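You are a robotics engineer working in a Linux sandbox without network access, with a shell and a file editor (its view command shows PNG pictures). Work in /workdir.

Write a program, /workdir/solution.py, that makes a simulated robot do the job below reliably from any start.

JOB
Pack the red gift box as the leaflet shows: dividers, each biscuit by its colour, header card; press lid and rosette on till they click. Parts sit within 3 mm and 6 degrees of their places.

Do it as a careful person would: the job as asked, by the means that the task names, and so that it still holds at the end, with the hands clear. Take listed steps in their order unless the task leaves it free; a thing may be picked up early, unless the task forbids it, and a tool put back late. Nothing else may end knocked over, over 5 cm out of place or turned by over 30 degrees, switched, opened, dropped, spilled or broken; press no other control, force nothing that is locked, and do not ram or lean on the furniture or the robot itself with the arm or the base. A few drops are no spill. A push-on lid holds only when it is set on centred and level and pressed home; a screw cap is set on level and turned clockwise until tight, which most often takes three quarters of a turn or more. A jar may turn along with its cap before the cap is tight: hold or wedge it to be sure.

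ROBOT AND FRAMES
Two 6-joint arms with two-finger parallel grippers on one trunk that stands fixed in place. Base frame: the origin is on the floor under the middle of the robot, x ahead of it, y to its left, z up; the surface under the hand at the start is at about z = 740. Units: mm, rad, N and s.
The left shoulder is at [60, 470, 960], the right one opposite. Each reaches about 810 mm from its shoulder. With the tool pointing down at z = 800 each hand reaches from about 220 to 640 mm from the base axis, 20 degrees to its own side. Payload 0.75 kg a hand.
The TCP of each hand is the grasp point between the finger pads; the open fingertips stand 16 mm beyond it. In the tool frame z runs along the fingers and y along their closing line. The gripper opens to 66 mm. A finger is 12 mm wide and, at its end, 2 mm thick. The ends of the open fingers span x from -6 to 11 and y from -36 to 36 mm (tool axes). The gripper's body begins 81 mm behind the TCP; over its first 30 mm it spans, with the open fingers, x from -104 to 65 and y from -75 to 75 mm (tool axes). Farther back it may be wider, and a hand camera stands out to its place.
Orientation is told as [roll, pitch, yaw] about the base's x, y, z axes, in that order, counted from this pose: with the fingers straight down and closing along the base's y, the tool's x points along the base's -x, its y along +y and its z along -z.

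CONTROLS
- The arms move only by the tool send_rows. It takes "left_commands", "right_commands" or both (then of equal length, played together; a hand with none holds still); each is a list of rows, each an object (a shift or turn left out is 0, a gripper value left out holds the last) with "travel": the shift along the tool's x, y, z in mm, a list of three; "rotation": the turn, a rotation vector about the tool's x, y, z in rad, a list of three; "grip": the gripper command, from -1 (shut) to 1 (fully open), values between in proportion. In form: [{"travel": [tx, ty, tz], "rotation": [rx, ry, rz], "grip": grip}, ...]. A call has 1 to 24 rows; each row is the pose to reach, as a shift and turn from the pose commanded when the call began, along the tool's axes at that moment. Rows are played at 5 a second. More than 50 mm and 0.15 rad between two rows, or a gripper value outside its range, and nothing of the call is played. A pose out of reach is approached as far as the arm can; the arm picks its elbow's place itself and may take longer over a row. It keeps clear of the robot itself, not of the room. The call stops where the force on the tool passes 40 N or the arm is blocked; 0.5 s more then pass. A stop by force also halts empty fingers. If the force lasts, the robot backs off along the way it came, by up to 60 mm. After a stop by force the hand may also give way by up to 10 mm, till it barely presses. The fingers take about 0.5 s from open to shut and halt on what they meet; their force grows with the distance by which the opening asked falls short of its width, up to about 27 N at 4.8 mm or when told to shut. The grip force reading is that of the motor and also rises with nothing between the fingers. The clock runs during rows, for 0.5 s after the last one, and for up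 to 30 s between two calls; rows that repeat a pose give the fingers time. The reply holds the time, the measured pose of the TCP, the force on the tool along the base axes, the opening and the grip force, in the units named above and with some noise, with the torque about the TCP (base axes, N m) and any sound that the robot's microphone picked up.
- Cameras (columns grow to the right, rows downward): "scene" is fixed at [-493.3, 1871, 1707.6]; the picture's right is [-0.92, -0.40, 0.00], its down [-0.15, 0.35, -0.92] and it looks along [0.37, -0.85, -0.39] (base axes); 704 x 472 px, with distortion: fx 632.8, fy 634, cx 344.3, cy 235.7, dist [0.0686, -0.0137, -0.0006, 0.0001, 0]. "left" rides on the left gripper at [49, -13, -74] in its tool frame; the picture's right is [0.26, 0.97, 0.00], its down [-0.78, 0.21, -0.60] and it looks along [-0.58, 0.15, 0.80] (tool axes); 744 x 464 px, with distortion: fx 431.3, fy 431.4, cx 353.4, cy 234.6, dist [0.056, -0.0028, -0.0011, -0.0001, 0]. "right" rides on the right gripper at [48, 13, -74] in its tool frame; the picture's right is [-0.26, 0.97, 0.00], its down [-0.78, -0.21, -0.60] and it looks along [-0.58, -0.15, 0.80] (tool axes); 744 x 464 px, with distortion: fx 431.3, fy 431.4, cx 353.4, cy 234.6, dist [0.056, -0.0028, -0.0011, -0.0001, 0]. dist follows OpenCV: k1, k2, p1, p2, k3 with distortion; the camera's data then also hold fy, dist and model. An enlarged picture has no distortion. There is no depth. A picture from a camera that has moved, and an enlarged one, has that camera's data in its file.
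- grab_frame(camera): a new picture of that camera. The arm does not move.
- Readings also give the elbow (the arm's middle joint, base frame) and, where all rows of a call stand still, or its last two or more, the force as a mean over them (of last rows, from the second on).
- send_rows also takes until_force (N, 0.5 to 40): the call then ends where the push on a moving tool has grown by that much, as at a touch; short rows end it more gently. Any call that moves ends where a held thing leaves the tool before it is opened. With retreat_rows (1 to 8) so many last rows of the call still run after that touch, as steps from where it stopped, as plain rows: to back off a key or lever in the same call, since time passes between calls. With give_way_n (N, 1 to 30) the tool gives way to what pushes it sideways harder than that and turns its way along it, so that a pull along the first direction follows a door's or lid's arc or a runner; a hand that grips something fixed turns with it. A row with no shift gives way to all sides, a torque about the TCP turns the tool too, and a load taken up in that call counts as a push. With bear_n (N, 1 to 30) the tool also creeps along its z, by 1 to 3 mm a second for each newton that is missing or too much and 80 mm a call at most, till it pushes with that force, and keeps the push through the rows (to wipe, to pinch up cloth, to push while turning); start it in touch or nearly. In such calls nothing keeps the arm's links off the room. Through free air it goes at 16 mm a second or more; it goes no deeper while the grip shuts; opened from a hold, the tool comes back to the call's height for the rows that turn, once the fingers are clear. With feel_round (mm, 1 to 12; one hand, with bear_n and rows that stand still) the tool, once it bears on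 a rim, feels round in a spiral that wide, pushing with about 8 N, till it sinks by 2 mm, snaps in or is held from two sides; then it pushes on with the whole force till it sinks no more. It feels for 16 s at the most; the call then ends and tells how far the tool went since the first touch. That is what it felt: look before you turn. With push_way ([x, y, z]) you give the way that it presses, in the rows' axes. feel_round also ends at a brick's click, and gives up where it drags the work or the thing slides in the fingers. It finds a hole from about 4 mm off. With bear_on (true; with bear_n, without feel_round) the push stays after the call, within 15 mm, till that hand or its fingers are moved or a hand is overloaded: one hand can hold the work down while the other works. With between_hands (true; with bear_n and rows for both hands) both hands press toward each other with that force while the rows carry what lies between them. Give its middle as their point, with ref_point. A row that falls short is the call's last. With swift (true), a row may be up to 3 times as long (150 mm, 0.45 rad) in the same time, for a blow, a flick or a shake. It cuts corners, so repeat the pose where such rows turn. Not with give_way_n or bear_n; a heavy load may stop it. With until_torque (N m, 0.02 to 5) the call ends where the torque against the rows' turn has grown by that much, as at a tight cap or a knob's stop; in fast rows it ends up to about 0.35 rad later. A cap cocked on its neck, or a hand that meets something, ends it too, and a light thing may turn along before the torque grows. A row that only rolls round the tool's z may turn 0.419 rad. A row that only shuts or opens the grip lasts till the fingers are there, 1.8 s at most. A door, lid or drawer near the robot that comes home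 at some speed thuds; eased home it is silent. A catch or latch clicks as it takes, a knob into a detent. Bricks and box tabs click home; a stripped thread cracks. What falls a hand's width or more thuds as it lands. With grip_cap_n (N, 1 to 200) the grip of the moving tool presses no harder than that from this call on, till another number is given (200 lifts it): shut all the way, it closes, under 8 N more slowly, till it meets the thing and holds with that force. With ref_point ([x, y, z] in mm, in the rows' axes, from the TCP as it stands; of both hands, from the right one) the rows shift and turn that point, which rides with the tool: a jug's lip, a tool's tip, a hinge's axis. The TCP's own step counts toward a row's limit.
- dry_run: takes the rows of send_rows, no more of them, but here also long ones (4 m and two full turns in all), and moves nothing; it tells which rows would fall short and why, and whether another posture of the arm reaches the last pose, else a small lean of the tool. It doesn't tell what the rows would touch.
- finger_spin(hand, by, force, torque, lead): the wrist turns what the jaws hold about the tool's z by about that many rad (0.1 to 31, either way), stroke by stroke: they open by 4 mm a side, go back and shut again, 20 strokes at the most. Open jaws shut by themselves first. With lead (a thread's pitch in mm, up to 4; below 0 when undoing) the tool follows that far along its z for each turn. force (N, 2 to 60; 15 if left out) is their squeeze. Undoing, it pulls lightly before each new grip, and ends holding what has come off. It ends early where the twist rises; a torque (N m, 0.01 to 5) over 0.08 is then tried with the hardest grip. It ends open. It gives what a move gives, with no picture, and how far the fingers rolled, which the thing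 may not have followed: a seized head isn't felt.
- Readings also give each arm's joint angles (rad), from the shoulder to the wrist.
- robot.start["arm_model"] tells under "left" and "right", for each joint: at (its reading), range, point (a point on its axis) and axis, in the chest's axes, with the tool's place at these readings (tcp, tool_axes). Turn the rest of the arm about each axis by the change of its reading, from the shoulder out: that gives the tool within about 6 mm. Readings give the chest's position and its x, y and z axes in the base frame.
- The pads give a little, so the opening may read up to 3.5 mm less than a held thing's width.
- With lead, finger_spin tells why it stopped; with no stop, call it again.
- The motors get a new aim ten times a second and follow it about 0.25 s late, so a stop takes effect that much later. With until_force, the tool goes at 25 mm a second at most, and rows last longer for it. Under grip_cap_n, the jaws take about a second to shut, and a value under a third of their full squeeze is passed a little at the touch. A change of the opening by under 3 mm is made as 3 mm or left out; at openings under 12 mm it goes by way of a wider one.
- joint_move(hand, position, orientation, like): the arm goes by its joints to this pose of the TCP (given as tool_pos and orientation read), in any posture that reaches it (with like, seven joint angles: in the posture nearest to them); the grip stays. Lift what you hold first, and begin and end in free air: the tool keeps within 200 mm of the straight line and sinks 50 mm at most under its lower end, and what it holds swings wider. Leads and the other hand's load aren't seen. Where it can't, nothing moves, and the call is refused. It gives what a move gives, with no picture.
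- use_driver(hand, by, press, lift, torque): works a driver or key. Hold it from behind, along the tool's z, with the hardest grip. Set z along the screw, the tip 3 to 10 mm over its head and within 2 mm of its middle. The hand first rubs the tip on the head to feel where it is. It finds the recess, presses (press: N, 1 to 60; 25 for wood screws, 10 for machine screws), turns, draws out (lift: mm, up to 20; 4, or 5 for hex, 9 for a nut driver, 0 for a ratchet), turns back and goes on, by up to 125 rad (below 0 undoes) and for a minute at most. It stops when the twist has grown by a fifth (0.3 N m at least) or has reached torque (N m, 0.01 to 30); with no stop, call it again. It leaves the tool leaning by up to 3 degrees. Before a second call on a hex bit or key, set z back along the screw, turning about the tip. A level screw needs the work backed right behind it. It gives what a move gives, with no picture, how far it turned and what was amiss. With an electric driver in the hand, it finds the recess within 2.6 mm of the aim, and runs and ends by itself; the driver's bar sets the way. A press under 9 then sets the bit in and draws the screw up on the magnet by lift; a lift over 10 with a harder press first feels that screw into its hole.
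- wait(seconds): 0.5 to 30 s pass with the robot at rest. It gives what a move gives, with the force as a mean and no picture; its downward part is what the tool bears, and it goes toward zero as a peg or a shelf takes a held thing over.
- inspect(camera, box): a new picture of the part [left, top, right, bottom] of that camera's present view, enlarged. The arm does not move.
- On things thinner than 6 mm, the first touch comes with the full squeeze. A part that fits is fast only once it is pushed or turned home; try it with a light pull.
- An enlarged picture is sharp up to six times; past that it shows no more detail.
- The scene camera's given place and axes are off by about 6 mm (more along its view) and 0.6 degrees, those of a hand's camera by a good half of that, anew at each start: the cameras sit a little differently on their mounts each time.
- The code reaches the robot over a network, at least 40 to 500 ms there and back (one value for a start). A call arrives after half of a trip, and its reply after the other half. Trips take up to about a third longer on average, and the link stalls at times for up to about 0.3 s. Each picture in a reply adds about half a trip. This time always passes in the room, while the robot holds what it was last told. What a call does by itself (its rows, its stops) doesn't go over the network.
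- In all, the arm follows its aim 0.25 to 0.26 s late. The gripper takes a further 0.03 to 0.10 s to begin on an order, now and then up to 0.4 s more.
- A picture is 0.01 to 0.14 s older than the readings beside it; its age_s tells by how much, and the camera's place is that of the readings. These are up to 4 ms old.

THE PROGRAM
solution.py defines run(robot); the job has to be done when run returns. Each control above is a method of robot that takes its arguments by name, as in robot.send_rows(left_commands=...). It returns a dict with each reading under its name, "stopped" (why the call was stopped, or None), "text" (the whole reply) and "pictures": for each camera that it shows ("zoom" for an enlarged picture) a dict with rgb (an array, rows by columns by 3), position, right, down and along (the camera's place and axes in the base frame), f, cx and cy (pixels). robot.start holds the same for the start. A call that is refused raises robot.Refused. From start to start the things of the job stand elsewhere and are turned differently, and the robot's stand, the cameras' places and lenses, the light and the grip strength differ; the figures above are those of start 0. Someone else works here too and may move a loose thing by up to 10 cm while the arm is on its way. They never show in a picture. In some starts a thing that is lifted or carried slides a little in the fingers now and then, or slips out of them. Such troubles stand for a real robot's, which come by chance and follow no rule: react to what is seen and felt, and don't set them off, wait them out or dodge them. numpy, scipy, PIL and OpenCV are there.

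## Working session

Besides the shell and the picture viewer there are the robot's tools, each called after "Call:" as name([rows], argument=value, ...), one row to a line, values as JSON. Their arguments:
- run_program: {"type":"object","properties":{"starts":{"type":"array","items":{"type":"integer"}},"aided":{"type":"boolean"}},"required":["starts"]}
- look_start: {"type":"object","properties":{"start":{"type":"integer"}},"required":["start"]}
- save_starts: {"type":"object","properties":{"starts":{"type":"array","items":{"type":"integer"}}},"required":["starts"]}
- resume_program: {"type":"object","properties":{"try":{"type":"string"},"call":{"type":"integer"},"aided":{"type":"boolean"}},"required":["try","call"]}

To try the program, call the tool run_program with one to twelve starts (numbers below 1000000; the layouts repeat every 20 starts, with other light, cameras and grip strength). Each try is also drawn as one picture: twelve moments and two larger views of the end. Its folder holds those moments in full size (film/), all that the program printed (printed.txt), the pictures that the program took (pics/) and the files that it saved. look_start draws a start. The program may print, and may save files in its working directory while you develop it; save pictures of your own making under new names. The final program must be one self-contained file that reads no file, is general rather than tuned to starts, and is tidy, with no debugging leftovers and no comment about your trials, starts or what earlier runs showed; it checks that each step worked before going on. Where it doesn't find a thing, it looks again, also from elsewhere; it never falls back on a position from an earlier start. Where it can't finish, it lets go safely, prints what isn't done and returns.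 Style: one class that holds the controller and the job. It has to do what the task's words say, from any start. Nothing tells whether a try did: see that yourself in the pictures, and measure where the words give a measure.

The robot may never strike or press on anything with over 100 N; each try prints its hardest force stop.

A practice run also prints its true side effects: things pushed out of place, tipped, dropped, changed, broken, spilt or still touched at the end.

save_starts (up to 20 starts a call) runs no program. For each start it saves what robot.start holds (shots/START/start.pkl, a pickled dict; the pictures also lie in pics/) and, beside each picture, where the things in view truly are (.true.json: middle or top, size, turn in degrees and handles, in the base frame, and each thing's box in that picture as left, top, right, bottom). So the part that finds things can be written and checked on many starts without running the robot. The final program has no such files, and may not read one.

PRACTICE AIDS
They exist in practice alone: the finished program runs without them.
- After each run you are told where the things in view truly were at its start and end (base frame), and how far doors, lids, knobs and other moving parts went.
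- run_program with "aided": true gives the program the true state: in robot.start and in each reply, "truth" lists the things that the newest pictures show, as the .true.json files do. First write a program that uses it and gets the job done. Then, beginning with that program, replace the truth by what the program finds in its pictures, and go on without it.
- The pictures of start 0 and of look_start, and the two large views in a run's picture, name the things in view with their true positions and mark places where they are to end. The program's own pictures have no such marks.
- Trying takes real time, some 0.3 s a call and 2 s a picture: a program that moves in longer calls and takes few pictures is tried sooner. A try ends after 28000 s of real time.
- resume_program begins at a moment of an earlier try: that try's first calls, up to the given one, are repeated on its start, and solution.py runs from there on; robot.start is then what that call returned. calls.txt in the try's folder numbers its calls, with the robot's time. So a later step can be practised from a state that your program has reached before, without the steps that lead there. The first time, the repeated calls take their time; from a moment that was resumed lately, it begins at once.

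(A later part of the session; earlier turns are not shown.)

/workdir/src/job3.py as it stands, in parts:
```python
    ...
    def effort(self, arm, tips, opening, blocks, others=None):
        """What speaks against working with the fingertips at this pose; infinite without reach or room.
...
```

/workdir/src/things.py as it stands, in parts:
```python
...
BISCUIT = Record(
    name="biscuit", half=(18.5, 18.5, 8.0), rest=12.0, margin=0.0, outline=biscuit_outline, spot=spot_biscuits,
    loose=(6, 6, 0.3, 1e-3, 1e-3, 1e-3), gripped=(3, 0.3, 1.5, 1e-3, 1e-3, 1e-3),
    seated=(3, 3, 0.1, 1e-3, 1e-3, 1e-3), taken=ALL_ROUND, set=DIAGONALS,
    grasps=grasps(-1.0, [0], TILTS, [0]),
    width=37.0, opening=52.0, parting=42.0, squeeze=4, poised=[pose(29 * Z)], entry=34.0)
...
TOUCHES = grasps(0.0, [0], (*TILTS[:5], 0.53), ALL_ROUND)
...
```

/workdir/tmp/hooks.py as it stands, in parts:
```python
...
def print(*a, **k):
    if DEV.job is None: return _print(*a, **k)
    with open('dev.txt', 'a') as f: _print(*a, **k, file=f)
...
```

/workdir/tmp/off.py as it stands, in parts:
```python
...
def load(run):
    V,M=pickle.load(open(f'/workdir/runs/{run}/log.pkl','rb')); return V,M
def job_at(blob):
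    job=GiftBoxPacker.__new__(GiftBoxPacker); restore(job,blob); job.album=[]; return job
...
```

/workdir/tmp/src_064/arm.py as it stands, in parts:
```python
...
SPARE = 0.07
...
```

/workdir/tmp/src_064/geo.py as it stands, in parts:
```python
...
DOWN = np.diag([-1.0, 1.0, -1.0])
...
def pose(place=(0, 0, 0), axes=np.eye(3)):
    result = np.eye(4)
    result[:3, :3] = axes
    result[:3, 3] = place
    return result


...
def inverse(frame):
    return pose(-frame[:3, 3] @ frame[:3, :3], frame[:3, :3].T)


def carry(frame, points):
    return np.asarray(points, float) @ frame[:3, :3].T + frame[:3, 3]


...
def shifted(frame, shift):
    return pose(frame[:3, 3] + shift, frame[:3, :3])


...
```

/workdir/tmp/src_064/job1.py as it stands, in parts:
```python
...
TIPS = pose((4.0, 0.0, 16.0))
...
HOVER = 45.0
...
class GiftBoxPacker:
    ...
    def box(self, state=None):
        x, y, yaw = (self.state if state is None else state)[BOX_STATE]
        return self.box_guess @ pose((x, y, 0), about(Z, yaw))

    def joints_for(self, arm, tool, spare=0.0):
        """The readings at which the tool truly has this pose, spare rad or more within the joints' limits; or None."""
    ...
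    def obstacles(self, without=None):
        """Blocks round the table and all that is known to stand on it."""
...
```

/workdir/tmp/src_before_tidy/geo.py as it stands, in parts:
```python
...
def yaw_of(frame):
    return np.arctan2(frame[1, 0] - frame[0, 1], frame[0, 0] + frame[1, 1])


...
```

```bash
cd /workdir; cat tmp/hooks.py tmp/off.py tmp/exp.py tmp/build.py; cat src/vis.py
```

```text
# ======== development hooks
import io, pickle, time, traceback, os, sys
np.set_printoptions(precision=2, suppress=True, linewidth=200)
DEV = Record(n=0, calls=0, views=[], job=None, t=0.0, truth=None, quiet=False)
_print = print
def yaw_of(frame): return np.arctan2(frame[1, 0] - frame[0, 1], frame[0, 0] + frame[1, 1])
def print(*a, **k):
    if DEV.job is None: return _print(*a, **k)
    with open('dev.txt', 'a') as f: _print(*a, **k, file=f)
def draw(view, res=None):
    im = np.clip(view.rgb, 0, 255).astype(np.uint8)[:, :, ::-1].copy()
    for i, (v, outline, placed) in enumerate(res.items if res else []):
        if v is not view: continue
        for e in outline(inverse(placed)[:3, 3]):
            for p in project(v, carry(placed, e.points)):
                if abs(p).max() < 3000: cv2.circle(im, tuple(int(a) for a in p * 8), 6, (255, 255, 0), -1, cv2.LINE_AA, 3)
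        for p, e in zip(res.matches[i].pixels, res.errors[i]):
            cv2.circle(im, tuple(int(a) for a in p * 8), 9, (0, 255, 0) if abs(e) < 1.2 else (255, 0, 255), -1, cv2.LINE_AA, 3)
    return im[::-1, ::-1]
_fit = fit
def fit(*a, **k):
    r = _fit(*a, **k)
    vs = []
    for v, _, _ in r.items:
        if not any(v is w for w in vs): vs.append(v)
    f = sys._getframe(1); who = f.f_code.co_name + '<' + f.f_back.f_code.co_name
    if DEV.job is not None:
        for v in vs: cv2.imwrite('fit_%03d.jpg' % v.n, draw(v, r), [1, 85])
    DEV.fit = 'v%s %d/%d rest %d/%d s%.0f' % (getattr(vs[0], 'n', -1), r.hits[:len(vs),0].sum(), r.expected[:len(vs),0].sum(), r.hits[len(vs):,0].sum(), r.expected[len(vs):,0].sum(), r.strain) + ' %d%%' % (100*np.min((r.hits[:len(vs)].sum(0)+1.5)/(r.expected[:len(vs)].sum(0)+1e-3)))
    if not DEV.quiet and not who.startswith('sight<') and not who.endswith('overlook'): print('   fit', who, DEV.fit)
    return r
class Spy:
    def __init__(s, robot): s._r = robot; s.start = robot.start; s.Refused = robot.Refused
    def __getattr__(s, name):
        def call(**k):
            r = getattr(s._r, name)(**k); DEV.calls += 1; DEV.t = r.get('t', DEV.t)
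            if r.get('truth'): DEV.truth = r['truth']
            DEV.last = r
            if r.get('stopped') or any(w in r['text'].lower() for w in ('sound', 'click', 'thud', 'short', 'hear')): print('   call', DEV.calls, name, 'stopped:', r.get('stopped'), '|', ' '.join(l for l in r['text'].splitlines() if not l.startswith(('left_', 'right_', 'chest', 't:')))[:300])
            return r
        return call
_snap = GiftBoxPacker.snap
def snap(self, arm, *a, **k):
    v = _snap(self, arm, *a, **k); v.n = DEV.n; DEV.n += 1
    if DEV.job is not None:
        cv2.imwrite('view_%03d.png' % v.n, np.clip(v.rgb / arm.balance, 0, 255).round().astype(np.uint8)[:, :, ::-1])
        DEV.views.append(dict(n=v.n, arm=arm.name, joints=v.joints, gap=v.gap, focal=v.focal, centre=v.centre, balance=arm.balance, camera=v.camera,
                              call=DEV.calls, who=sys._getframe(1).f_code.co_name, truth=DEV.truth, state=dump(self)))
    return v
GiftBoxPacker.snap = snap
def wrap(name, after):
    f = getattr(GiftBoxPacker, name, None)
    if f is None: return
    def g(self, *a, **k):
        c = DEV.calls; r = f(self, *a, **k)
        if DEV.job is not None: after(self, r, DEV.calls - c, *a, **k)
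        return r
    setattr(GiftBoxPacker, name, g)
def six(d): return '[%.1f %.1f %.1f | %.1f %.1f %.1f]' % (*d[:3], *np.degrees(d[3:]))
def force(arm): return np.round(DEV.last.get(arm.name + '_ft_force', [0, 0, 0]), 0)
if 1: wrap('settle', lambda s, r, n, arm, goal, *a, **k: print('   settle', n, r, six(difference(s.tool(arm), goal))))
wrap('slide', lambda s, r, n, arm, goal, *a, **k: print('   slide', r, six(difference(s.tool(arm), goal)), force(arm), 'gap %.1f' % arm.gap, 'call', DEV.calls))
wrap('sight', lambda s, r, n, t, *a, **k: print('   sight', r, DEV.fit, 'in box', six(six_of(inverse(s.box()) @ s.where(t))), 'in hand ' + six(difference(t.pose, inverse(DEV.plan.grasp))) if t.arm and hasattr(DEV, 'plan') else ''))
_pick = GiftBoxPacker.pick
def pick(self, plan):
    DEV.plan = plan; g = plan.grasp
    print('PICK', plan.thing.kind.name, plan.thing.colour, plan.arm.name, 'cost %.1f' % plan.cost, 'at', plan.source[:2, 3], 'MEET' if plan.meeting is not None else '', 'to', plan.place[:3, 3], 'offset', g[1, 3], 'tilt %.2f' % np.arccos(-g[2, 2]), 'call', DEV.calls, 'view', DEV.n)
    return _pick(self, plan)
GiftBoxPacker.pick = pick
def show(job):
    B = inverse(job.box())
    print('box', job.box()[:2, 3], 'leaflet', (B @ job.leaflet)[:2, 3], '%.0f' % np.degrees(yaw_of(B @ job.leaflet)))
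    print(' '.join('%s(%.0f %.0f %.0f)' % (t.colour or t.kind.name[:5], *job.where(t)[:2, 3], np.degrees(yaw_of(job.where(t)))) for t in job.things))
def dump(job):
    d = {k: v for k, v in vars(job).items() if k not in ('robot', 'album') and not callable(v)}
    lens = [(a.lens.rgb, a.lens.free) for a in job.arms]
    for a in job.arms: a.lens.rgb = a.lens.free = None
    try:
        f = io.BytesIO(); p = pickle.Pickler(f); p.persistent_id = lambda o: o.name if any(o is k for k in KINDS) else None
        p.dump(d); return f.getvalue()
    finally:
        for a, l in zip(job.arms, lens): a.lens.rgb, a.lens.free = l
def restore(job, blob):
    u = pickle.Unpickler(io.BytesIO(blob)); u.persistent_load = lambda n: [k for k in KINDS if k.name == n][0]
    job.clicks = 0; job.failures = []; job.lost = []; vars(job).update(u.load()); job.album = []
    old = getattr(job, 'steps', []); job.steps = leaflet_steps()
    for a, b in zip(old, job.steps):
        b.thing = getattr(a, 'thing', None)
        if getattr(a, 'done', False): b.thing = min((t for t in job.things if t.packed and t.kind is b.kind), key=lambda t: np.linalg.norm((t.pose - b.place)[:3, 3]))
    for a in job.arms: a.lens.rgb = np.zeros((464, 744, 3), np.uint8); a.load = 0.0
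wrap('note', lambda s, r, n, *a: show(s))
wrap('sinks', lambda s, r, n, arm, place, stage: print('   SINKS', stage[0], r, 'height %.1f' % s.height(arm.held, place)))
_close = GiftBoxPacker.close_on
def close_on(self, plan):
    DEV.plan = plan; g = plan.grasp
    if plan.thing.arm: print('TAKE', plan.arm.name, 'cost %.1f' % plan.cost, 'offset', g[1, 3], 'tilt %.2f' % np.arccos(-g[2, 2]), 'call', DEV.calls, 'view', DEV.n)
    return _close(self, plan)
GiftBoxPacker.close_on = close_on
def examined(s, r, n, things):
    for t in things:
        st = min(s.steps, key=lambda st: np.linalg.norm((st.place - t.pose)[:3, 3]) + 99 * (st.kind is not t.kind))
        print('   EXAM', t.colour or t.kind.name, any(t is u for u in r), six(difference(t.pose, st.place)), true_miss(s, t, st.place))
wrap('examine', examined)
wrap('stroke', lambda s, r, n, t, p, shift: print('   STROKE', t.colour, shift, n))
wrap('way_in', lambda s, r, n, *a: print('   WAY', r))
wrap('nudge', lambda s, r, n, arm, p, shift: print('   nudge', shift, six(six_of(inverse(s.box()) @ s.where(arm.held))), force(arm)))
_press = GiftBoxPacker.press
def press(self, arm, tool):
    T0, play, n = tool @ TIPS, self.play, DEV.calls; o = []
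    def spy(a, c):
        r = play(a, c); o.append('%s%s' % (np.round(difference(self.tool(arm) @ TIPS, T0)[:3], 1), force(arm))); return r
    self.play = spy
    try: _press(self, arm, tool)
    finally: del self.play
    print('   PRESS', DEV.calls - n, force(arm), 'tilt %.2f' % np.arccos(-T0[2, 2]), *o)
GiftBoxPacker.press = press
wrap('leave', lambda s, r, n, arm, t, place: print('   LEFT', t.colour or t.kind.name, True, six(difference(t.pose, place)), true_miss(s, t, place)))
def steps(job, upto=99):
    for i, step in enumerate(job.steps[:upto]):
        if step.thing is None: job.accomplish(step); mark(job, 'step%d' % i)
MARKS = {}
def mark(job, name):
    MARKS[name] = (DEV.calls, dump(job)); print('== mark', name, 'call', DEV.calls, 't %.0f' % DEV.t, 'view', DEV.n, 'cpu %.0f' % time.process_time())
def dev_run(robot, body, resume=None):
    if resume:
        job = GiftBoxPacker.__new__(GiftBoxPacker); job.robot = Spy(robot)
        DEV.calls, blob = pickle.load(open('/workdir/runs/%s/log.pkl' % resume[0], 'rb'))[1][resume[1]]; restore(job, blob); DEV.job = job
    else: job = DEV.job = GiftBoxPacker(Spy(robot))
    try: body(job)
    except Exception as e: print(''.join('  %s:%d\n' % (f.name, f.lineno) for f in traceback.extract_tb(e.__traceback__)), repr(e)); _print('EXC', repr(e)[:150])
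    MARKS['end'] = (DEV.calls, dump(job))
    pickle.dump((DEV.views, MARKS), open('log.pkl', 'wb'))
    print('calls', DEV.calls, 'views', DEV.n, 'cpu %.0f' % time.process_time())

def true_box():
    T = DEV.truth or []
    T = T.get('things', T) if isinstance(T, dict) else T
    D = [t for t in T if 'divider' in t['name'] and abs(t['centre'][2] - 758) < 1.5]
    B = DEV.job.box(); E = []
    for t in D:
        p = carry(inverse(B), t['centre'])[:2]
        if np.abs(p).max() > 70: continue
        q = np.array([np.sign(p[0]) * 24, 0] if 'long' in t['name'] else [0, np.round(p[1] / 48) * 48]); E.append(p - q)
    return T, B, (np.mean(E, 0) if len(E) > 2 else None)
def true_miss(job, thing, place):
    T, B, e = true_box()
    C = [carry(inverse(B), t['centre']) - place[:3, 3] for t in T if thing.kind.name in t['name'] and 'centre' in t]
    if e is None or not C: return ''
    c = min(C, key=np.linalg.norm) - np.r_[e, 0]
    return 'TRUE [%.1f %.1f %.1f] %.1f' % (*c, np.linalg.norm(c))
_acc = GiftBoxPacker.accomplish
def accomplish(self, step):
    i = [s is step for s in self.steps].index(True)
    if i == 0 and 'surveyed' not in MARKS: mark(self, 'surveyed')
    if step.thing is None: _acc(self, step); mark(self, 'step%d' % i)
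GiftBoxPacker.accomplish = accomplish
def resumed(job):
    job.prepare = lambda: None
    job.all_found = lambda: True
    job.work()
def auto(robot, cases):
    def off(case):
        job = GiftBoxPacker.__new__(GiftBoxPacker); restore(job, pickle.load(open('/workdir/runs/%s/log.pkl' % case[0], 'rb'))[1][case[1]][1])
        return sum(np.linalg.norm((forward(a, a.joints) - read_pose(robot.start, a.name))[:3, 3]) for a in job.arms)
    case = min(cases, key=off); _print(case[:2], 'off %.1f' % off(case))
    dev_run(robot, case[2], case[:2])
def upto(n):
    def body(job):
        for step in job.steps[:n + 1]: job.accomplish(step)
        for arm in job.arms: job.park(arm)
    return body
def centring(job):
    biscuits = [step for step in job.steps if step.kind is BISCUIT]
    for side in (1, -1): job.attempt(job.centre_biscuits, [each for each in biscuits if side * each.place[1, 3] > 0])
def slips(job, cases):
    """cases: {step index: (dx, dy, rise)}: the part is let fall from there on its first delivery into the box"""
    deliver = job.deliver
    def dropping(plan):
        i = next(i for i, s in enumerate(job.steps) if s.thing is None)
        if i in cases and plan.meeting is None and job.in_box(job.box() @ plan.place):
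            dx, dy, rise = cases.pop(i); arm = plan.arm
            job.go(arm, job.goal(arm, pose((dx, dy, 0)) @ plan.place, max(rise, HOVER)))
            if rise < HOVER: job.slide(arm, job.goal(arm, pose((dx, dy, 0)) @ plan.place, rise)); job.settle(arm, job.goal(arm, pose((dx, dy, 0)) @ plan.place, rise))
            job.set_opening(arm, plan.thing.kind.opening); job.set_opening(arm, plan.thing.kind.opening); arm.gap = 0.0
            print('SLIP', i, dx, dy, rise)
            job.grips, real = (lambda *a: False), job.grips
            try: job.withdraw(arm, 20.0); job.check_grip(arm)
            finally: del job.grips
        deliver(plan)
    job.deliver = dropping
# offline helpers: load a dev run
import subprocess,glob,json
_p=['geo','vis','things','arm']+sorted(f[13:-3] for f in glob.glob('/workdir/src/job*.py'))
exec(compile(''.join(open(f'/workdir/src/{p}.py').read() for p in _p)+open('/workdir/tmp/hooks.py').read(),'lib','exec'))
_d=open('/workdir/tmp/dev.py').read()
exec(_d[_d.index('def sheet'):_d.index('def views_of')]); exec(_d[_d.index('def ortho'):_d.index('def box_model')])
def load(run):
    V,M=pickle.load(open(f'/workdir/runs/{run}/log.pkl','rb')); return V,M
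def job_at(blob):
    job=GiftBoxPacker.__new__(GiftBoxPacker); restore(job,blob); job.album=[]; return job
def get_view(run,d,job):
    rgb=cv2.imread(f'/workdir/runs/{run}/view_%03d.png'%d['n'])[:,:,::-1].astype(np.float32)*np.float32(d['balance']); rgb=np.minimum(rgb,np.float32(255*min(d['balance'])))
    v=Record(rgb=rgb,focal=d['focal'],centre=d['centre'],arm=getattr(job,d['arm']),joints=d['joints'],gap=d['gap'],n=d['n'],camera=d['camera'])
    v.free=free_of_robot(v,[carry(inverse(job.mount(v.arm)),(FINGER+v.gap/2*Y)*(1,s,1)) for s in (1,-1)]); return v
def move_to(job,v):
    r={}
    for a in job.arms:
        T=forward(a,v.joints if a is v.arm else a.joints); r[a.name+'_tool_pos']=T[:3,3]; r[a.name+'_orientation']=Rotation.from_matrix(T[:3,:3]@DOWN).as_euler('xyz'); r[a.name+'_ft_force']=[0,0,0]; r[a.name+'_finger_gap']=v.gap if a is v.arm else a.gap
    job.take(r); v.camera=job.camera(v)
def album(run,first=4):
    V,M=load(run); job=job_at(V[4]['state']); out=[]; seen={'left':0,'right':0}; q=DEV.quiet; DEV.quiet=True
    for d in V[4:]:
        v=get_view(run,d,job); move_to(job,v)
        if d['n']==4: job.box_guess=spot_box([v])[0]
        seen[d['arm']]+=job.sight_box(v,(25,16,10,6,3,1.5,1) if seen[d['arm']]<3 else (12,8,4,2,1)); v.camera=job.camera(v); out.append(v)
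    st=job.state.copy()
    for a in job.arms: st[a.flex]=0
    for v in out: v.camera=job.camera(v,st)
    DEV.quiet=q
    return job,[v for v in out if v.n>=first],V
def up(im): return np.clip(im,0,255).astype(np.uint8).transpose(1,0,2)[::-1,::-1,::-1].copy()
def body(job):
    rng=np.random.default_rng(int(abs(job.left.joints.sum())*1e4))
    lower=job.lower
    def off_lower(arm,place):
        if rng.uniform()<0.6:
            a=rng.uniform(0,2*np.pi); d=rng.uniform(1.5,3)*np.r_[np.cos(a),np.sin(a),0]; print('OFFSET',d); place=shifted(place,d)
        lower(arm,place)
    job.lower=off_lower
    job.work()
def run(robot): dev_run(robot, body)
import sys,glob
parts=['geo','vis','things','arm']+sorted(f[13:-3] for f in glob.glob('/workdir/src/job*.py'))
s=''.join(open(f'/workdir/src/{p}.py').read() for p in parts)
if len(sys.argv)>1:
    s+=open('/workdir/tmp/hooks.py').read()
    for f in sys.argv[1:]:
        s+='\n'+(open(f).read() if f.endswith('.py') else f)+'\n'
compile(s,'solution.py','exec')
open('/workdir/solution.py','w').write(s)
print(len(s.splitlines()),'lines')
# ---------------------------------------------------------------- pictures

def make_view(picture, balance=(1.0, 1.0, 1.0), fingers=()):
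    """A picture without distortion, with its camera's data. Each finger is a set of points in the camera's frame."""
    rgb = np.minimum(np.asarray(picture["rgb"], np.float32) * np.float32(balance), np.float32(255 * min(balance)))
    focal, centre = float(picture["f"]), np.array([picture["cx"], picture["cy"]], float)
    if "dist" in picture:
        given = np.array([[focal, 0, centre[0]], [0, picture["fy"], centre[1]], [0, 0, 1]])
        wanted = np.array([[focal, 0, centre[0]], [0, focal, centre[1]], [0, 0, 1]])
        rgb = cv2.undistort(rgb, given, np.asarray(picture["dist"], float), None, wanted)
    axes = Rotation.from_matrix(np.column_stack([picture[k] for k in ("right", "down", "along")]))
    view = Record(rgb=rgb, focal=focal, centre=centre, read=pose(picture["position"], axes.as_matrix()))
    view.free = free_of_robot(view, fingers)
    return view


def free_of_robot(view, fingers):
    """Zero on the picture's margin, on the fingers and on large dark patches that reach in; else one."""
    hidden = np.zeros(view.rgb.shape[:2], np.uint8)
    for points in fingers:
        cv2.fillConvexPoly(hidden, cv2.convexHull(project(view, points).astype(np.int32)), 1)
    hidden = grow(hidden, 9)
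    _, labels, stats, _ = cv2.connectedComponentsWithStats((is_robot(view.rgb) & ~hidden).astype(np.uint8))
    reaching = np.setdiff1d(np.r_[labels[[0, -1]].ravel(), labels[:, [0, -1]].ravel()], 0)
    patches = np.isin(labels, reaching[stats[reaching, cv2.CC_STAT_AREA] > 1000])
    return np.pad(~(hidden | grow(patches, 5))[2:-2, 2:-2], 2).astype(np.float32)


def grow(mask, size):
    return cv2.dilate(mask.astype(np.uint8), np.ones((size, size), np.uint8)) > 0


def dimming(rgb):
    """Gains that make the fingers, the darkest sixth of a hand camera's picture, dark where it is overexposed."""
    return np.full(3, min(1.0, 38 / np.percentile(rgb.mean(-1), 15)))


def white_balance(rgb):
    """Gains that make the table, the commonest light and pale surface, grey."""
    top = rgb.max(-1)
    pale = rgb[(top > 110) & (top < 0.96 * top.max()) & (rgb.min(-1) > 0.65 * top)]
    return np.median(pale.mean(1, keepdims=True) / pale, 0) if len(pale) > 2000 else np.ones(3)


def project(view, points):
    """Pixels of points that are given in the camera's frame."""
    return view.centre + view.focal * points[..., :2] / np.maximum(points[..., 2:], 1.0)


def sample(image, pixels):
    pixels = np.asarray(pixels, np.float32)
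    if not pixels.size:
        return np.zeros(pixels.shape[:2] + image.shape[2:], np.float32)
    return cv2.remap(image, pixels[..., 0], pixels[..., 1], cv2.INTER_LINEAR, borderMode=cv2.BORDER_CONSTANT)


def redness(rgb):
    return (rgb[..., 0] - np.maximum(rgb[..., 1], rgb[..., 2])) / (rgb[..., 0] + 25.0)


def yellowness(rgb):
    return (rgb[..., 1] - rgb[..., 2]) / (rgb[..., 1] + 25.0)


def goldness(rgb):
    """Above zero where a colour is nearer to yellow than wood is, however pale."""
    return rgb @ np.float32([-0.6, 1, -0.4]) / (rgb[..., 1] + 25.0)


def paleness(rgb):
    return rgb.min(-1) / (rgb.max(-1) + 1.0)


def is_robot(rgb):
    top = rgb.max(-1)
    return (top < 85) & (top - rgb.min(-1) < 0.3 * top + 12)


def is_red(rgb):
    return (redness(rgb) > 0.36) & (yellowness(rgb) < 0.15)


def is_yellow(rgb):
    return (yellowness(rgb) > np.maximum(0.19, 0.12 + 1.1 * redness(rgb))) & (redness(rgb) > -0.03)


def is_gold(rgb):
    return (goldness(rgb) > 0) & (yellowness(rgb) > 0.09) & (redness(rgb) > -0.03)


def is_wood(rgb):
    return (redness(rgb) > 0.1) & (redness(rgb) < 0.26) & (yellowness(rgb) > 0.16) & (yellowness(rgb) < 0.45)


def is_cream(rgb):
    return (yellowness(rgb) > 0.04) & (paleness(rgb) > 0.62)


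def is_pink(rgb):
    return (yellowness(rgb) < -0.11) & (rgb[..., 0] > 1.12 * rgb[..., 1] + 5) & (redness(rgb) < 0.33)


def is_green(rgb):
    return rgb[..., 1] > 1.1 * np.maximum(rgb[..., 0], rgb[..., 2]) + 4


def is_brown(rgb):
    return (redness(rgb) > 0.19) & (redness(rgb) < 0.42) & (yellowness(rgb) > 0.04) & (yellowness(rgb) < 0.26)


def is_white(rgb):
    return (paleness(rgb) > 0.84) & (rgb.max(-1) > 85)


def red_edge(inside, outside):
    return (redness(inside) > 0.25) & (yellowness(inside) < 0.15) & (redness(inside) > redness(outside) + 0.2) \
        & (outside[..., 1] > inside[..., 1] + 15) & ~is_robot(outside) & ~is_yellow(outside)


def yellow_edge(inside, outside):
    """Near the box, yellow takes on some of its red."""
    return (yellowness(inside) > np.maximum(0.19, yellowness(outside) + 0.09)) & ~is_robot(outside)


def gold_edge(inside, outside):
    return (is_yellow(inside) | is_gold(inside)) & (goldness(inside) > goldness(outside) + 0.03) & ~is_robot(outside)


def ink_edge(inside, outside):
    return (redness(inside) > redness(outside) + 0.06) & (redness(outside) < 0.42) & (yellowness(outside) > 0.02) \
        & (inside[..., 1] < outside[..., 1])


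def clear_edge(inside, outside):
    return (inside.sum(-1) < outside.sum(-1)) & ~is_robot(inside)


def icing_edge(test):
    return lambda inside, outside: test(inside) & ~is_robot(outside) & ~test(outside)


def white_edge(inside, outside):
    """In the box, white takes on some of its colours."""
    tinted = (paleness(inside) > 0.6) & (paleness(inside) > paleness(outside) + 0.2)
    return (is_white(inside) | tinted) & ~is_robot(inside) & ~is_robot(outside)


def dark_edge(inside, outside):
    return is_robot(inside) & (outside.sum(-1) > 1.5 * inside.sum(-1) + 40)


# ---------------------------------------------------------------- outlines

def line(start, end, outward, test, bevel=0.0, spacing=3.0):
    """Points on a straight edge, with its direction, its outer side and the test of its colours."""
    start, end = np.asarray(start, float), np.asarray(end, float)
    count = max(2, int(np.linalg.norm(end - start) / spacing))
    points = start + np.outer((np.arange(count) + 0.5) / count, end - start)
    return Record(points=points, along=np.tile(unit(end - start), (count, 1)),
                  outward=np.tile(np.asarray(outward, float), (count, 1)), test=test, bevel=bevel, rough=0.0)


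def circle(count):
    angles = np.linspace(0, 2 * np.pi, count, endpoint=False)
    return np.column_stack([np.cos(angles), np.sin(angles), np.zeros(count)])


def turned(eye, rings, test, rough=0.0):
    """Silhouette of a body that is round about z, give or take rough mm. A ring is radius, height and rounding."""
    edges, rings = [], np.array(rings, float)
    for outward in np.split(circle(72), 8):
        wide, deep = rings[:, :1] - outward @ eye, eye[2] - rings[:, 1:2]
        radius, height, bevel = rings[np.argmax(np.arctan2(wide, deep) + rings[:, 2:] / np.hypot(wide, deep), 0)].T
        edges.append(Record(points=radius[:, None] * outward + np.outer(height, Z), along=np.cross(Z, outward),
                            outward=outward, test=test, bevel=bevel.mean(), rough=rough))
    return edges


def thin(edge, keep):
    edge.points, edge.along, edge.outward = edge.points[keep], edge.along[keep], edge.outward[keep]


def prism(eye, corners, axis, low, high, test, bevel=0.0, spacing=3.0, trim=0.0, ends=(True, True)):
    """Silhouette of a polygon, counter-clockwise about the axis, that is drawn out along that axis."""
    corners = np.asarray(corners, float)
    following = np.roll(corners, -1, 0)
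    normals = unit(np.cross(following - corners, axis))
    facing = np.sum(normals * (eye - corners), 1) > 0
    edges = []
    for i, (start, end, normal) in enumerate(zip(corners, following, normals)):
        cut = unit(end - start) * trim
        for level, sign, wanted in ((low, -1, ends[0]), (high, 1, ends[1])):
            if wanted and (sign * (eye @ axis - level) > 0) != facing[i]:
                edges.append(line(start + cut + level * axis, end - cut + level * axis,
                                  normal + sign * axis, test, bevel, spacing))
        if facing[i] != facing[i - 1] and high - low > 10:
            edges.append(line(start + (low + trim) * axis, start + (high - trim) * axis,
                              normal + normals[i - 1], test, bevel, spacing))
    return edges


def rectangle(half_x, half_y, middle_x=0.0):
    return [(middle_x + sx * half_x, sy * half_y, 0) for sx, sy in ((1, -1), (1, 1), (-1, 1), (-1, -1))]


# ---------------------------------------------------------------- fitting outlines to pictures

def find_edges(view, edges, placed, reach):
    """Looks across each expected edge point, up to reach mm, for a step between the right colours."""
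    points, along, outward = (np.vstack([getattr(e, key) for e in edges]) for key in ("points", "along", "outward"))
    group = np.concatenate([np.full(len(e.points), i) for i, e in enumerate(edges)])
    bevel, rough = np.array([(e.bevel, e.rough) for e in edges])[group].T
    seen = carry(placed, points)
    scale = view.focal / max(np.median(np.r_[seen[:, 2], placed[2, 3]]), 60.0)
    width = float(np.clip(scale * max(reach, 2.5 * rough.max(initial=0)), 2.0, 70.0))
    pixels = project(view, seen)
    tangent = unit(project(view, carry(placed, points + 0.1 * along)) - pixels)
    normal = tangent[:, ::-1] * (1, -1)
    normal *= np.sign(np.sum(normal * (project(view, carry(placed, points + 0.1 * outward)) - pixels), 1))[:, None]
    pixels = pixels + normal * (bevel * view.focal / np.maximum(seen[:, 2], 1.0))[:, None]
    size = np.array(view.rgb.shape[1::-1])
    shown = (seen[:, 2] > 25) & np.all((pixels > 4) & (pixels < size - 5), 1)
    margin = 5
    steps = np.arange(-2 * int(np.ceil(width)) - margin, 2 * int(np.ceil(width)) + margin + 1) * 0.5
    across = np.clip(pixels, -100, 2000)[:, None] + steps[None, :, None] * normal[:, None]
    profile = sum(sample(view.rgb, across + k * tangent[:, None]) for k in (-1.5, -0.5, 0.5, 1.5)) / 4
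    slope = np.linalg.norm(profile[:, 4:] + profile[:, 3:-1] - profile[:, 1:-3] - profile[:, :-4], axis=2) / 2
    before, here, after = (slope[:, margin - 2 + k:slope.shape[1] - margin + 2 + k] for k in (-1, 0, 1))
    inside, outside = profile[:, :-2 * margin], profile[:, 2 * margin:]
    near_inside = profile[:, 2:-2 * margin + 2]
    good = (here >= before) & (here > after) & (here > 5) & shown[:, None]
    good &= np.all((across > 1) & (across < size - 2), 2)[:, 2 * margin:]
    for test in {e.test for e in edges}:
        rows = np.isin(group, [i for i, e in enumerate(edges) if e.test is test])
        good[rows] &= test(inside[rows], outside[rows]) | test(near_inside[rows], outside[rows])
    offsets = steps[margin:-margin]
    score = np.where(good, here / (1 + (offsets / width) ** 2), 0)
    best = score.argmax(1)
    rows = np.flatnonzero(score.max(1) > 0)
    a, b, c = (s[rows, best[rows]] for s in (before, here, after))
    offset = offsets[best[rows]] + 0.25 * (a - c) / np.minimum(a - 2 * b + c, -1e-6)
    facing = np.column_stack([np.ones(len(points)), np.minimum(outward ** 2, 1)])
    return Record(points=points[rows], normal=normal[rows], bevel=bevel[rows], group=group[rows], width=width,
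                  pixels=pixels[rows] + offset[:, None] * normal[rows], rough=scale * rough[rows],
                  facing=facing[rows], expected=(shown & ~is_robot(outside[:, len(offsets) // 2])) @ facing)


def misses(view, match, placed):
    """By how many pixels the edges that were found lie outside the outline, and how that changes with its pose."""
    seen = carry(placed, match.points)
    error = np.sum((match.pixels - project(view, seen)) * match.normal, 1) - match.bevel * view.focal / seen[:, 2]
    depth = np.sum(match.normal * seen[:, :2], 1) + match.bevel
    slope = np.column_stack([-match.normal, depth / seen[:, 2]]) * view.focal / seen[:, 2:]
    return error, np.hstack([slope, np.cross(seen, slope)])


def fit(layout, mean, doubt, reaches, start=None):
    """Finds the unknowns that lay outlines on pictures.

    layout(unknowns) lists (view, outline, the outline's pose in that camera's frame). The unknowns are
    expected about the mean with the covariance doubt; reaches are the search widths in mm, round by round.
    For each outline the result counts the points expected and hit: all of them, and those that face x, y and z.
    """
    root, count = np.linalg.cholesky(doubt), len(mean)
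    state = np.zeros(count) if start is None else np.linalg.solve(root, start - mean)
    information, items = np.eye(count), layout(mean + root @ state)
    for index, reach in enumerate(reaches):
        if index == 0 or reach > 4:
            nearby = [layout(mean + root @ (state + step)) for step in 1e-3 * np.eye(count)]
            motions = [np.column_stack([small_twist(near[i][2] @ inverse(placed)) / 1e-3 for near in nearby])
                       for i, (_, _, placed) in enumerate(items)]
        matches = [find_edges(view, outline(inverse(placed)[:3, 3]), placed, reach) for view, outline, placed in items]
        for share in (0.6, 0.3, 0.15):
            information, pull = np.eye(count), state.copy()
            for (view, _, placed), match, motion in zip(items, matches, motions):
                error, slope = misses(view, match, placed)
                scale = np.maximum(max(share * match.width, 0.6), 2 * match.rough)
                crowd = 1 + np.bincount(match.group)[match.group] / 4.0
                weight = 1 / (1 + (error / scale) ** 2) ** 2 / (crowd * np.maximum(0.25, 0.3 * scale) ** 2)
                slope = slope @ motion
                information += slope.T @ (slope * weight[:, None])
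                pull += slope.T @ (weight * error)
            state = state - np.linalg.solve(information, pull)
            items = layout(mean + root @ state)
    errors = [misses(view, match, placed)[0] for (view, _, placed), match in zip(items, matches)]
    hits = np.array([(np.abs(error) < max(1.2, 0.4 * match.width) + match.rough) @ match.facing
                     for error, match in zip(errors, matches)])
    return Record(values=mean + root @ state, doubt=root @ np.linalg.solve(information, root.T), items=items,
                  matches=matches, errors=errors, hits=hits, expected=np.array([m.expected for m in matches]),
                  strain=float(state @ state))
```

```bash
cd /workdir; cat src/arm.py src/geo.py; cp -r src tmp/src_066; cat > tmp/t1.py <<'EOF'
exec(open('tmp/off.py').read())
for run in ('064_start126','065_start146'):
    V,M=load(run); job=job_at(M['step16'][1])
    print(run, job.box()[:2,3], np.degrees(yaw_of(job.box())))
    for st in job.steps:
        if st.kind is BISCUIT and st.place[0,3]>40 and abs(st.place[1,3])>60:
            for off in ((0,0),(0,3),(3,0),(0,-3),(-3,0),(3,3),(0,5)):
                p=carry(job.box()@st.place,(off[0],off[1],8)); over=pose(p+3*Z); blocks=job.obstacles(st.thing)
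                r=[(2*c+job.effort(a,over@t,0.0,blocks),a.name,np.arccos(-t[2,2]),np.degrees(yaw_of(t@pose(axes=DOWN)))) for a in job.arms for t,c in TOUCHES]
                r=[x for x in r if x[0]<np.inf]; r.sort()
                reach=[(a.name,round(np.arccos(-t[2,2]),2)) for a in job.arms for t,c in TOUCHES if all(job.joints_for(a,shifted(over@t@inverse(TIPS),rise*Z),SPARE/2) is not None for rise in (0,HOVER))]
                print(st.place[:2,3],off,len(r),r[:1],sorted(set(reach)))
EOF
python tmp/t1.py
```

```text
# ---------------------------------------------------------------- the arms

JOINTS = [0, 1, 3, 4, 5, 6]
WRIST_REACH = 603.0
SPARE = 0.07
FRICTION = np.array([0.003, 0.0195, 0.0075, 0.003, 0.004, 0.004])
MOST_LEAD = FRICTION + 0.011
STICKING = np.array([0.3, 0.6, 0.3, 0.0, 0.0, 0.0])
SAG = np.array([-4.8e-5, -2.0e-5])
STIFFNESS = np.array([200e3, 200e3, 200e3, 80e3, 110e3, 60e3])


def read_pose(reply, name):
    axes = Rotation.from_euler("xyz", reply[name + "_orientation"]).as_matrix() @ DOWN
    return pose(reply[name + "_tool_pos"], axes)


def make_arm(start, name, first):
    """An arm's links and its state; its calibration begins at this index of the belief."""
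    model = start["arm_model"][name]
    _, shoulder, _, elbow, _, wrist, _ = np.array(model["point"])
    chest = pose(start["chest position"], Rotation.from_matrix(np.transpose(start["chest axes"])).as_matrix())
    upper, outward = elbow - shoulder, unit((wrist - shoulder) * (1, 1, 0))
    lens = make_view(start["pictures"][name])
    return Record(name=name, side=np.sign(shoulder[1]), base=chest @ pose(shoulder), upper=np.linalg.norm(upper),
                  fore=np.linalg.norm(wrist - elbow), hand=np.linalg.norm(model["tcp"] - wrist),
                  bend=np.arctan2(upper @ outward, upper[2]) - model["at"][1], limits=np.array(model["range"])[JOINTS],
                  offsets=slice(first, first + 6), shift=slice(first + 6, first + 9),
                  mounting=slice(first + 9, first + 15), flex=slice(first + 15, first + 21),
                  mount=inverse(read_pose(start, name)) @ lens.read, lens=lens,
                  lead=np.array([FRICTION, -FRICTION]), aim=None, joints=None, gap=None, load=None, held=None,
                  stopped=True, parked=False, balance=dimming(lens.rgb))


def forward(arm, joints):
    """The tool's pose as it is read at these joint angles."""
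    upper, fore = joints[1] + arm.bend, joints[1] + joints[2]
    waist = about(Z, joints[0])
    axes = waist @ about(Y, fore) @ about(Z, joints[3]) @ about(Y, joints[4]) @ about(Z, joints[5])
    wrist = waist @ (arm.upper * np.array([np.sin(upper), 0, np.cos(upper)])
                     + arm.fore * np.array([np.sin(fore), 0, np.cos(fore)]))
    return arm.base @ pose(wrist + arm.hand * axes[:, 2], axes)


def backward(arm, tool, reach=np.inf):
    """The joint angles at which this pose is read, or None beyond the reach."""
    local = inverse(arm.base) @ tool
    wrist = local[:3, 3] - arm.hand * local[:3, 2]
    span = np.linalg.norm(wrist)
    if not 150 < span <= reach:
        return None
    waist, polar = np.arctan2(wrist[1], wrist[0]), np.arccos(wrist[2] / span)
    upper = polar - np.arccos(min(1.0, (arm.upper ** 2 + span ** 2 - arm.fore ** 2) / (2 * arm.upper * span)))
    fore = polar + np.arccos(min(1.0, (arm.fore ** 2 + span ** 2 - arm.upper ** 2) / (2 * arm.fore * span)))
    rest = (about(Z, waist) @ about(Y, fore)).T @ local[:3, :3]
    return np.array([waist, upper - arm.bend, fore - upper + arm.bend, np.arctan2(rest[1, 2], rest[0, 2]),
                     np.arccos(np.clip(rest[2, 2], -1, 1)), np.arctan2(rest[2, 1], -rest[2, 0])])


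def jacobian(arm, joints):
    """Shift and turn of the tool, in base axes, for each joint."""
    tool = forward(arm, joints)
    return np.column_stack([difference(forward(arm, joints + step), tool) / 1e-5 for step in 1e-5 * np.eye(6)])


def point_jacobian(arm, joints, lever):
    """Shift of a point that rides with the tool at this lever from it, in base axes, for each joint."""
    slopes = jacobian(arm, joints)
    return slopes[:3] + np.cross(slopes[3:].T, lever).T


def sag(arm, joints):
    """How far the command stands from a joint that rests in the middle of its friction."""
    tool = forward(arm, joints)
    radius = np.linalg.norm((tool[:3, 3] - 120 * tool[:3, 2] - arm.base[:3, 3])[:2])
    levers = np.array([radius, radius - arm.upper * np.sin(joints[1] + arm.bend)])
    return np.r_[0, SAG * levers, 0, 0, 0]


# ---------------------------------------------------------------- room for the hands

def wire(*corners, spacing=14.0):
    """Points along the lines that join these corners."""
    corners = np.array(corners, float)
    return np.vstack([np.linspace(a, b, int(np.linalg.norm(b - a) / spacing) + 2)[:-1]
                      for a, b in zip(corners, corners[1:])] + [corners[-1:]])


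def hand_points(gap):
    """Points on the fingers, the rail, the housing and the camera, in the tool's frame."""
    half = gap / 2
    side = np.vstack([wire((-1, half + 2, 16), (-7, half + 9, 0), (-29, half + 27, -48), spacing=3.0),
                      wire((9, half + 2, 16), (12, half + 9, 0), (17, half + 18, -20), (28, half + 27, -45),
                           spacing=3.0),
                      wire((-1, half, 16), (-29, half + 3, -48)), wire((9, half, 16), (28, half + 3, -45)),
                      wire((-25, 0, -68), (-25, 77, -68), (25, 77, -68), (25, 0, -68)),
                      wire((-25, 0, -104), (-25, 77, -104), (25, 77, -104), (25, 0, -104), spacing=25.0),
                      wire((-85, 23, -85), (-108, 23, -97), (-106, 23, -135), spacing=25.0),
                      [(52, 8, -62), (52, 23, -62), (66, 8, -76), (66, 23, -76), (28, 28, -200), (-28, 28, -200)]])
    return np.vstack([side, side * (1, -1, 1)])


def arm_points(arm, joints):
    """A few points on the hand and the forearm."""
    tool = forward(arm, joints)
    polar = joints[1] + arm.bend
    elbow = carry(arm.base, about(Z, joints[0]) @ (arm.upper * np.array([np.sin(polar), 0, np.cos(polar)])))
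    hand = carry(tool, [(0, 30, 10), (0, -30, 10), (0, 45, -40), (0, -45, -40), (0, 65, -85), (0, -65, -85),
                        (0, 0, -85), (45, 0, -75), (-45, 0, -110), (-90, 0, -110), (0, 0, -145)])
    return np.vstack([hand, wire(tool[:3, 3] - arm.hand * tool[:3, 2], elbow, spacing=50.0)])


def block(frame, half, middle=(0, 0, 0)):
    return inverse(frame @ pose(middle)), np.array(half, float)


def clearance(points, blocks):
    """Least distance of the points from the blocks; below zero inside one."""
    least = np.inf
    for into, half in blocks:
        beyond = np.abs(carry(into, points)) - half
        least = min(least, np.min(np.linalg.norm(np.maximum(beyond, 0), axis=1) + np.minimum(beyond.max(1), 0)))
    return least


def crossed(eye, points, blocks, reach):
    """Whether the lines of sight to the points pass through a block, up to reach mm behind the points."""
    hit = np.zeros(len(points), bool)
    for into, half in blocks:
        start = carry(into, eye)
        way = carry(into, points) - start + 1e-6
        near, far = np.sort([(-half - start) / way, (half - start) / way], 0)
        hit |= np.maximum(near.max(1), 0) < np.minimum(far.min(1), 1 + reach / np.linalg.norm(way, axis=1))
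    return hit
import functools
import itertools
from types import SimpleNamespace as Record

import cv2
import numpy as np
from scipy.spatial.distance import cdist
from scipy.spatial.transform import Rotation

X, Y, Z = np.eye(3)
DOWN = np.diag([-1.0, 1.0, -1.0])


# ---------------------------------------------------------------- poses

def turn(vector):
    """Rotation matrix of a rotation vector."""
    return cv2.Rodrigues(np.asarray(vector, float))[0]


def about(axis, angle):
    return turn(np.multiply(axis, angle))


def turn_vector(matrix):
    return Rotation.from_matrix(matrix[:3, :3]).as_rotvec()


def pose(place=(0, 0, 0), axes=np.eye(3)):
    result = np.eye(4)
    result[:3, :3] = axes
    result[:3, 3] = place
    return result


def twist(six):
    """Pose made of a shift and a rotation vector."""
    return pose(six[:3], turn(six[3:6]))


def six_of(frame):
    return np.r_[frame[:3, 3], turn_vector(frame)]


def small_twist(frame):
    return np.r_[frame[:3, 3], frame[2, 1], frame[0, 2], frame[1, 0]]


def inverse(frame):
    return pose(-frame[:3, 3] @ frame[:3, :3], frame[:3, :3].T)


def carry(frame, points):
    return np.asarray(points, float) @ frame[:3, :3].T + frame[:3, 3]


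def unit(vectors):
    vectors = np.asarray(vectors, float)
    return vectors / np.maximum(np.linalg.norm(vectors, axis=-1, keepdims=True), 1e-9)


def shifted(frame, shift):
    return pose(frame[:3, 3] + shift, frame[:3, :3])


def blend(first, second, share):
    """The pose that lies this share of the way from the first to the second."""
    axes = turn(share * turn_vector(second[:3, :3] @ first[:3, :3].T)) @ first[:3, :3]
    return pose(first[:3, 3] + share * (second[:3, 3] - first[:3, 3]), axes)


def difference(frame, other):
    """Shift and turn, in base axes, that take the other pose to this one."""
    return np.r_[frame[:3, 3] - other[:3, 3], turn_vector(frame[:3, :3] @ other[:3, :3].T)]


def distance(frame, other):
    return np.linalg.norm(frame[:3, 3] - other[:3, 3])


def hand_axes(yaw, tilt=0.0):
    """The fingers point down, then swing forward by the tilt, away from the hand's camera."""
    return about(Z, yaw) @ about(Y, -tilt) @ DOWN
064_start126 [537.27 -57.49] -0.03934059152216412
[48. 72.] (0, 0) 3 [(np.float64(5.201683300931492), 'left', np.float64(0.6), np.float64(-30.00000000000003))] [('left', np.float64(0.53)), ('left', np.float64(0.6))]
[48. 72.] (0, 3) 1 [(np.float64(9.013997071105468), 'left', np.float64(0.6), np.float64(-14.999999999999996))] [('left', np.float64(0.53)), ('left', np.float64(0.6))]
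[48. 72.] (3, 0) 1 [(np.float64(5.32926526323442), 'left', np.float64(0.6), np.float64(-30.00000000000003))] [('left', np.float64(0.6))]
[48. 72.] (0, -3) 3 [(np.float64(4.648302628816754), 'left', np.float64(0.6), np.float64(-30.00000000000003))] [('left', np.float64(0.53)), ('left', np.float64(0.6))]
[48. 72.] (-3, 0) 2 [(np.float64(8.076836916219865), 'left', np.float64(0.53), np.float64(-30.00000000000003))] [('left', np.float64(0.53)), ('left', np.float64(0.6))]
[48. 72.] (3, 3) 0 [] [('left', np.float64(0.53)), ('left', np.float64(0.6))]
[48. 72.] (0, 5) 0 [] [('left', np.float64(0.53)), ('left', np.float64(0.6))]
[ 48. -72.] (0, 0) 27 [(np.float64(1.779087202281742), 'right', np.float64(0.3000000000000001), np.float64(29.999999999999996))] [('right', np.float64(0.3)), ('right', np.float64(0.45)), ('right', np.float64(0.53)), ('right', np.float64(0.6))]
[ 48. -72.] (0, 3) 32 [(np.float64(1.737121849144151), 'right', np.float64(0.3000000000000001), np.float64(29.999999999999996))] [('right', np.float64(0.3)), ('right', np.float64(0.45)), ('right', np.float64(0.53)), ('right', np.float64(0.6))]
[ 48. -72.] (3, 0) 26 [(np.float64(1.8333319495243598), 'right', np.float64(0.3000000000000001), np.float64(29.999999999999996))] [('right', np.float64(0.3)), ('right', np.float64(0.45)), ('right', np.float64(0.53)), ('right', np.float64(0.6))]
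[ 48. -72.] (0, -3) 22 [(np.float64(1.875540700494185), 'right', np.float64(0.3000000000000001), np.float64(14.999999999999998))] [('right', np.float64(0.3)), ('right', np.float64(0.45)), ('right', np.float64(0.53)), ('right', np.float64(0.6))]
[ 48. -72.] (-3, 0) 26 [(np.float64(1.7915938958133377), 'right', np.float64(0.3000000000000001), np.float64(29.999999999999996))] [('right', np.float64(0.15)), ('right', np.float64(0.3)), ('right', np.float64(0.45)), ('right', np.float64(0.53)), ('right', np.float64(0.6))]
[ 48. -72.] (3, 3) 31 [(np.float64(1.7655010737619983), 'right', np.float64(0.3000000000000001), np.float64(29.999999999999996))] [('right', np.float64(0.3)), ('right', np.float64(0.45)), ('right', np.float64(0.53)), ('right', np.float64(0.6))]
[ 48. -72.] (0, 5) 32 [(np.float64(1.7624186856516206), 'right', np.float64(0.3000000000000001), np.float64(29.999999999999996))] [('right', np.float64(0.3)), ('right', np.float64(0.45)), ('right', np.float64(0.53)), ('right', np.float64(0.6))]
065_start146 [538.43 -56.26] 0.12652297491331632
[48. 72.] (0, 0) 2 [(np.float64(5.257085763101687), 'left', np.float64(0.6), np.float64(-30.00000000000003))] [('left', np.float64(0.53)), ('left', np.float64(0.6))]
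[48. 72.] (0, 3) 1 [(np.float64(9.227175266611678), 'left', np.float64(0.6), np.float64(-14.999999999999996))] [('left', np.float64(0.53)), ('left', np.float64(0.6))]
[48. 72.] (3, 0) 2 [(np.float64(5.387653630016574), 'left', np.float64(0.6), np.float64(-30.00000000000003))] [('left', np.float64(0.53)), ('left', np.float64(0.6))]
[48. 72.] (0, -3) 3 [(np.float64(4.675150889767464), 'left', np.float64(0.6), np.float64(-30.00000000000003))] [('left', np.float64(0.53)), ('left', np.float64(0.6))]
[48. 72.] (-3, 0) 2 [(np.float64(8.114173910922569), 'left', np.float64(0.53), np.float64(-30.00000000000003))] [('left', np.float64(0.53)), ('left', np.float64(0.6))]
[48. 72.] (3, 3) 0 [] [('left', np.float64(0.53)), ('left', np.float64(0.6))]
[48. 72.] (0, 5) 0 [] [('left', np.float64(0.53)), ('left', np.float64(0.6))]
[ 48. -72.] (0, 0) 26 [(np.float64(1.8353416790856167), 'right', np.float64(0.3000000000000001), np.float64(29.999999999999996))] [('right', np.float64(0.3)), ('right', np.float64(0.45)), ('right', np.float64(0.53)), ('right', np.float64(0.6))]
[ 48. -72.] (0, 3) 32 [(np.float64(1.799742336101709), 'right', np.float64(0.3000000000000001), np.float64(29.999999999999996))] [('right', np.float64(0.3)), ('right', np.float64(0.45)), ('right', np.float64(0.53)), ('right', np.float64(0.6))]
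[ 48. -72.] (3, 0) 26 [(np.float64(1.8986597395112337), 'right', np.float64(0.3000000000000001), np.float64(29.999999999999996))] [('right', np.float64(0.3)), ('right', np.float64(0.45)), ('right', np.float64(0.53)), ('right', np.float64(0.6))]
[ 48. -72.] (0, -3) 21 [(np.float64(1.9329773898673954), 'right', np.float64(0.3000000000000001), np.float64(14.999999999999998))] [('right', np.float64(0.3)), ('right', np.float64(0.45)), ('right', np.float64(0.53)), ('right', np.float64(0.6))]
[ 48. -72.] (-3, 0) 24 [(np.float64(1.8413166889195842), 'right', np.float64(0.3000000000000001), np.float64(29.999999999999996))] [('right', np.float64(0.3)), ('right', np.float64(0.45)), ('right', np.float64(0.53)), ('right', np.float64(0.6))]
[ 48. -72.] (3, 3) 31 [(np.float64(1.8381216485068397), 'right', np.float64(0.3000000000000001), np.float64(29.999999999999996))] [('right', np.float64(0.3)), ('right', np.float64(0.45)), ('right', np.float64(0.53)), ('right', np.float64(0.6))]
[ 48. -72.] (0, 5) 31 [(np.float64(1.8291464368620483), 'right', np.float64(0.3000000000000001), np.float64(29.999999999999996))] [('right', np.float64(0.3)), ('right', np.float64(0.45)), ('right', np.float64(0.53)), ('right', np.float64(0.6))]
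```

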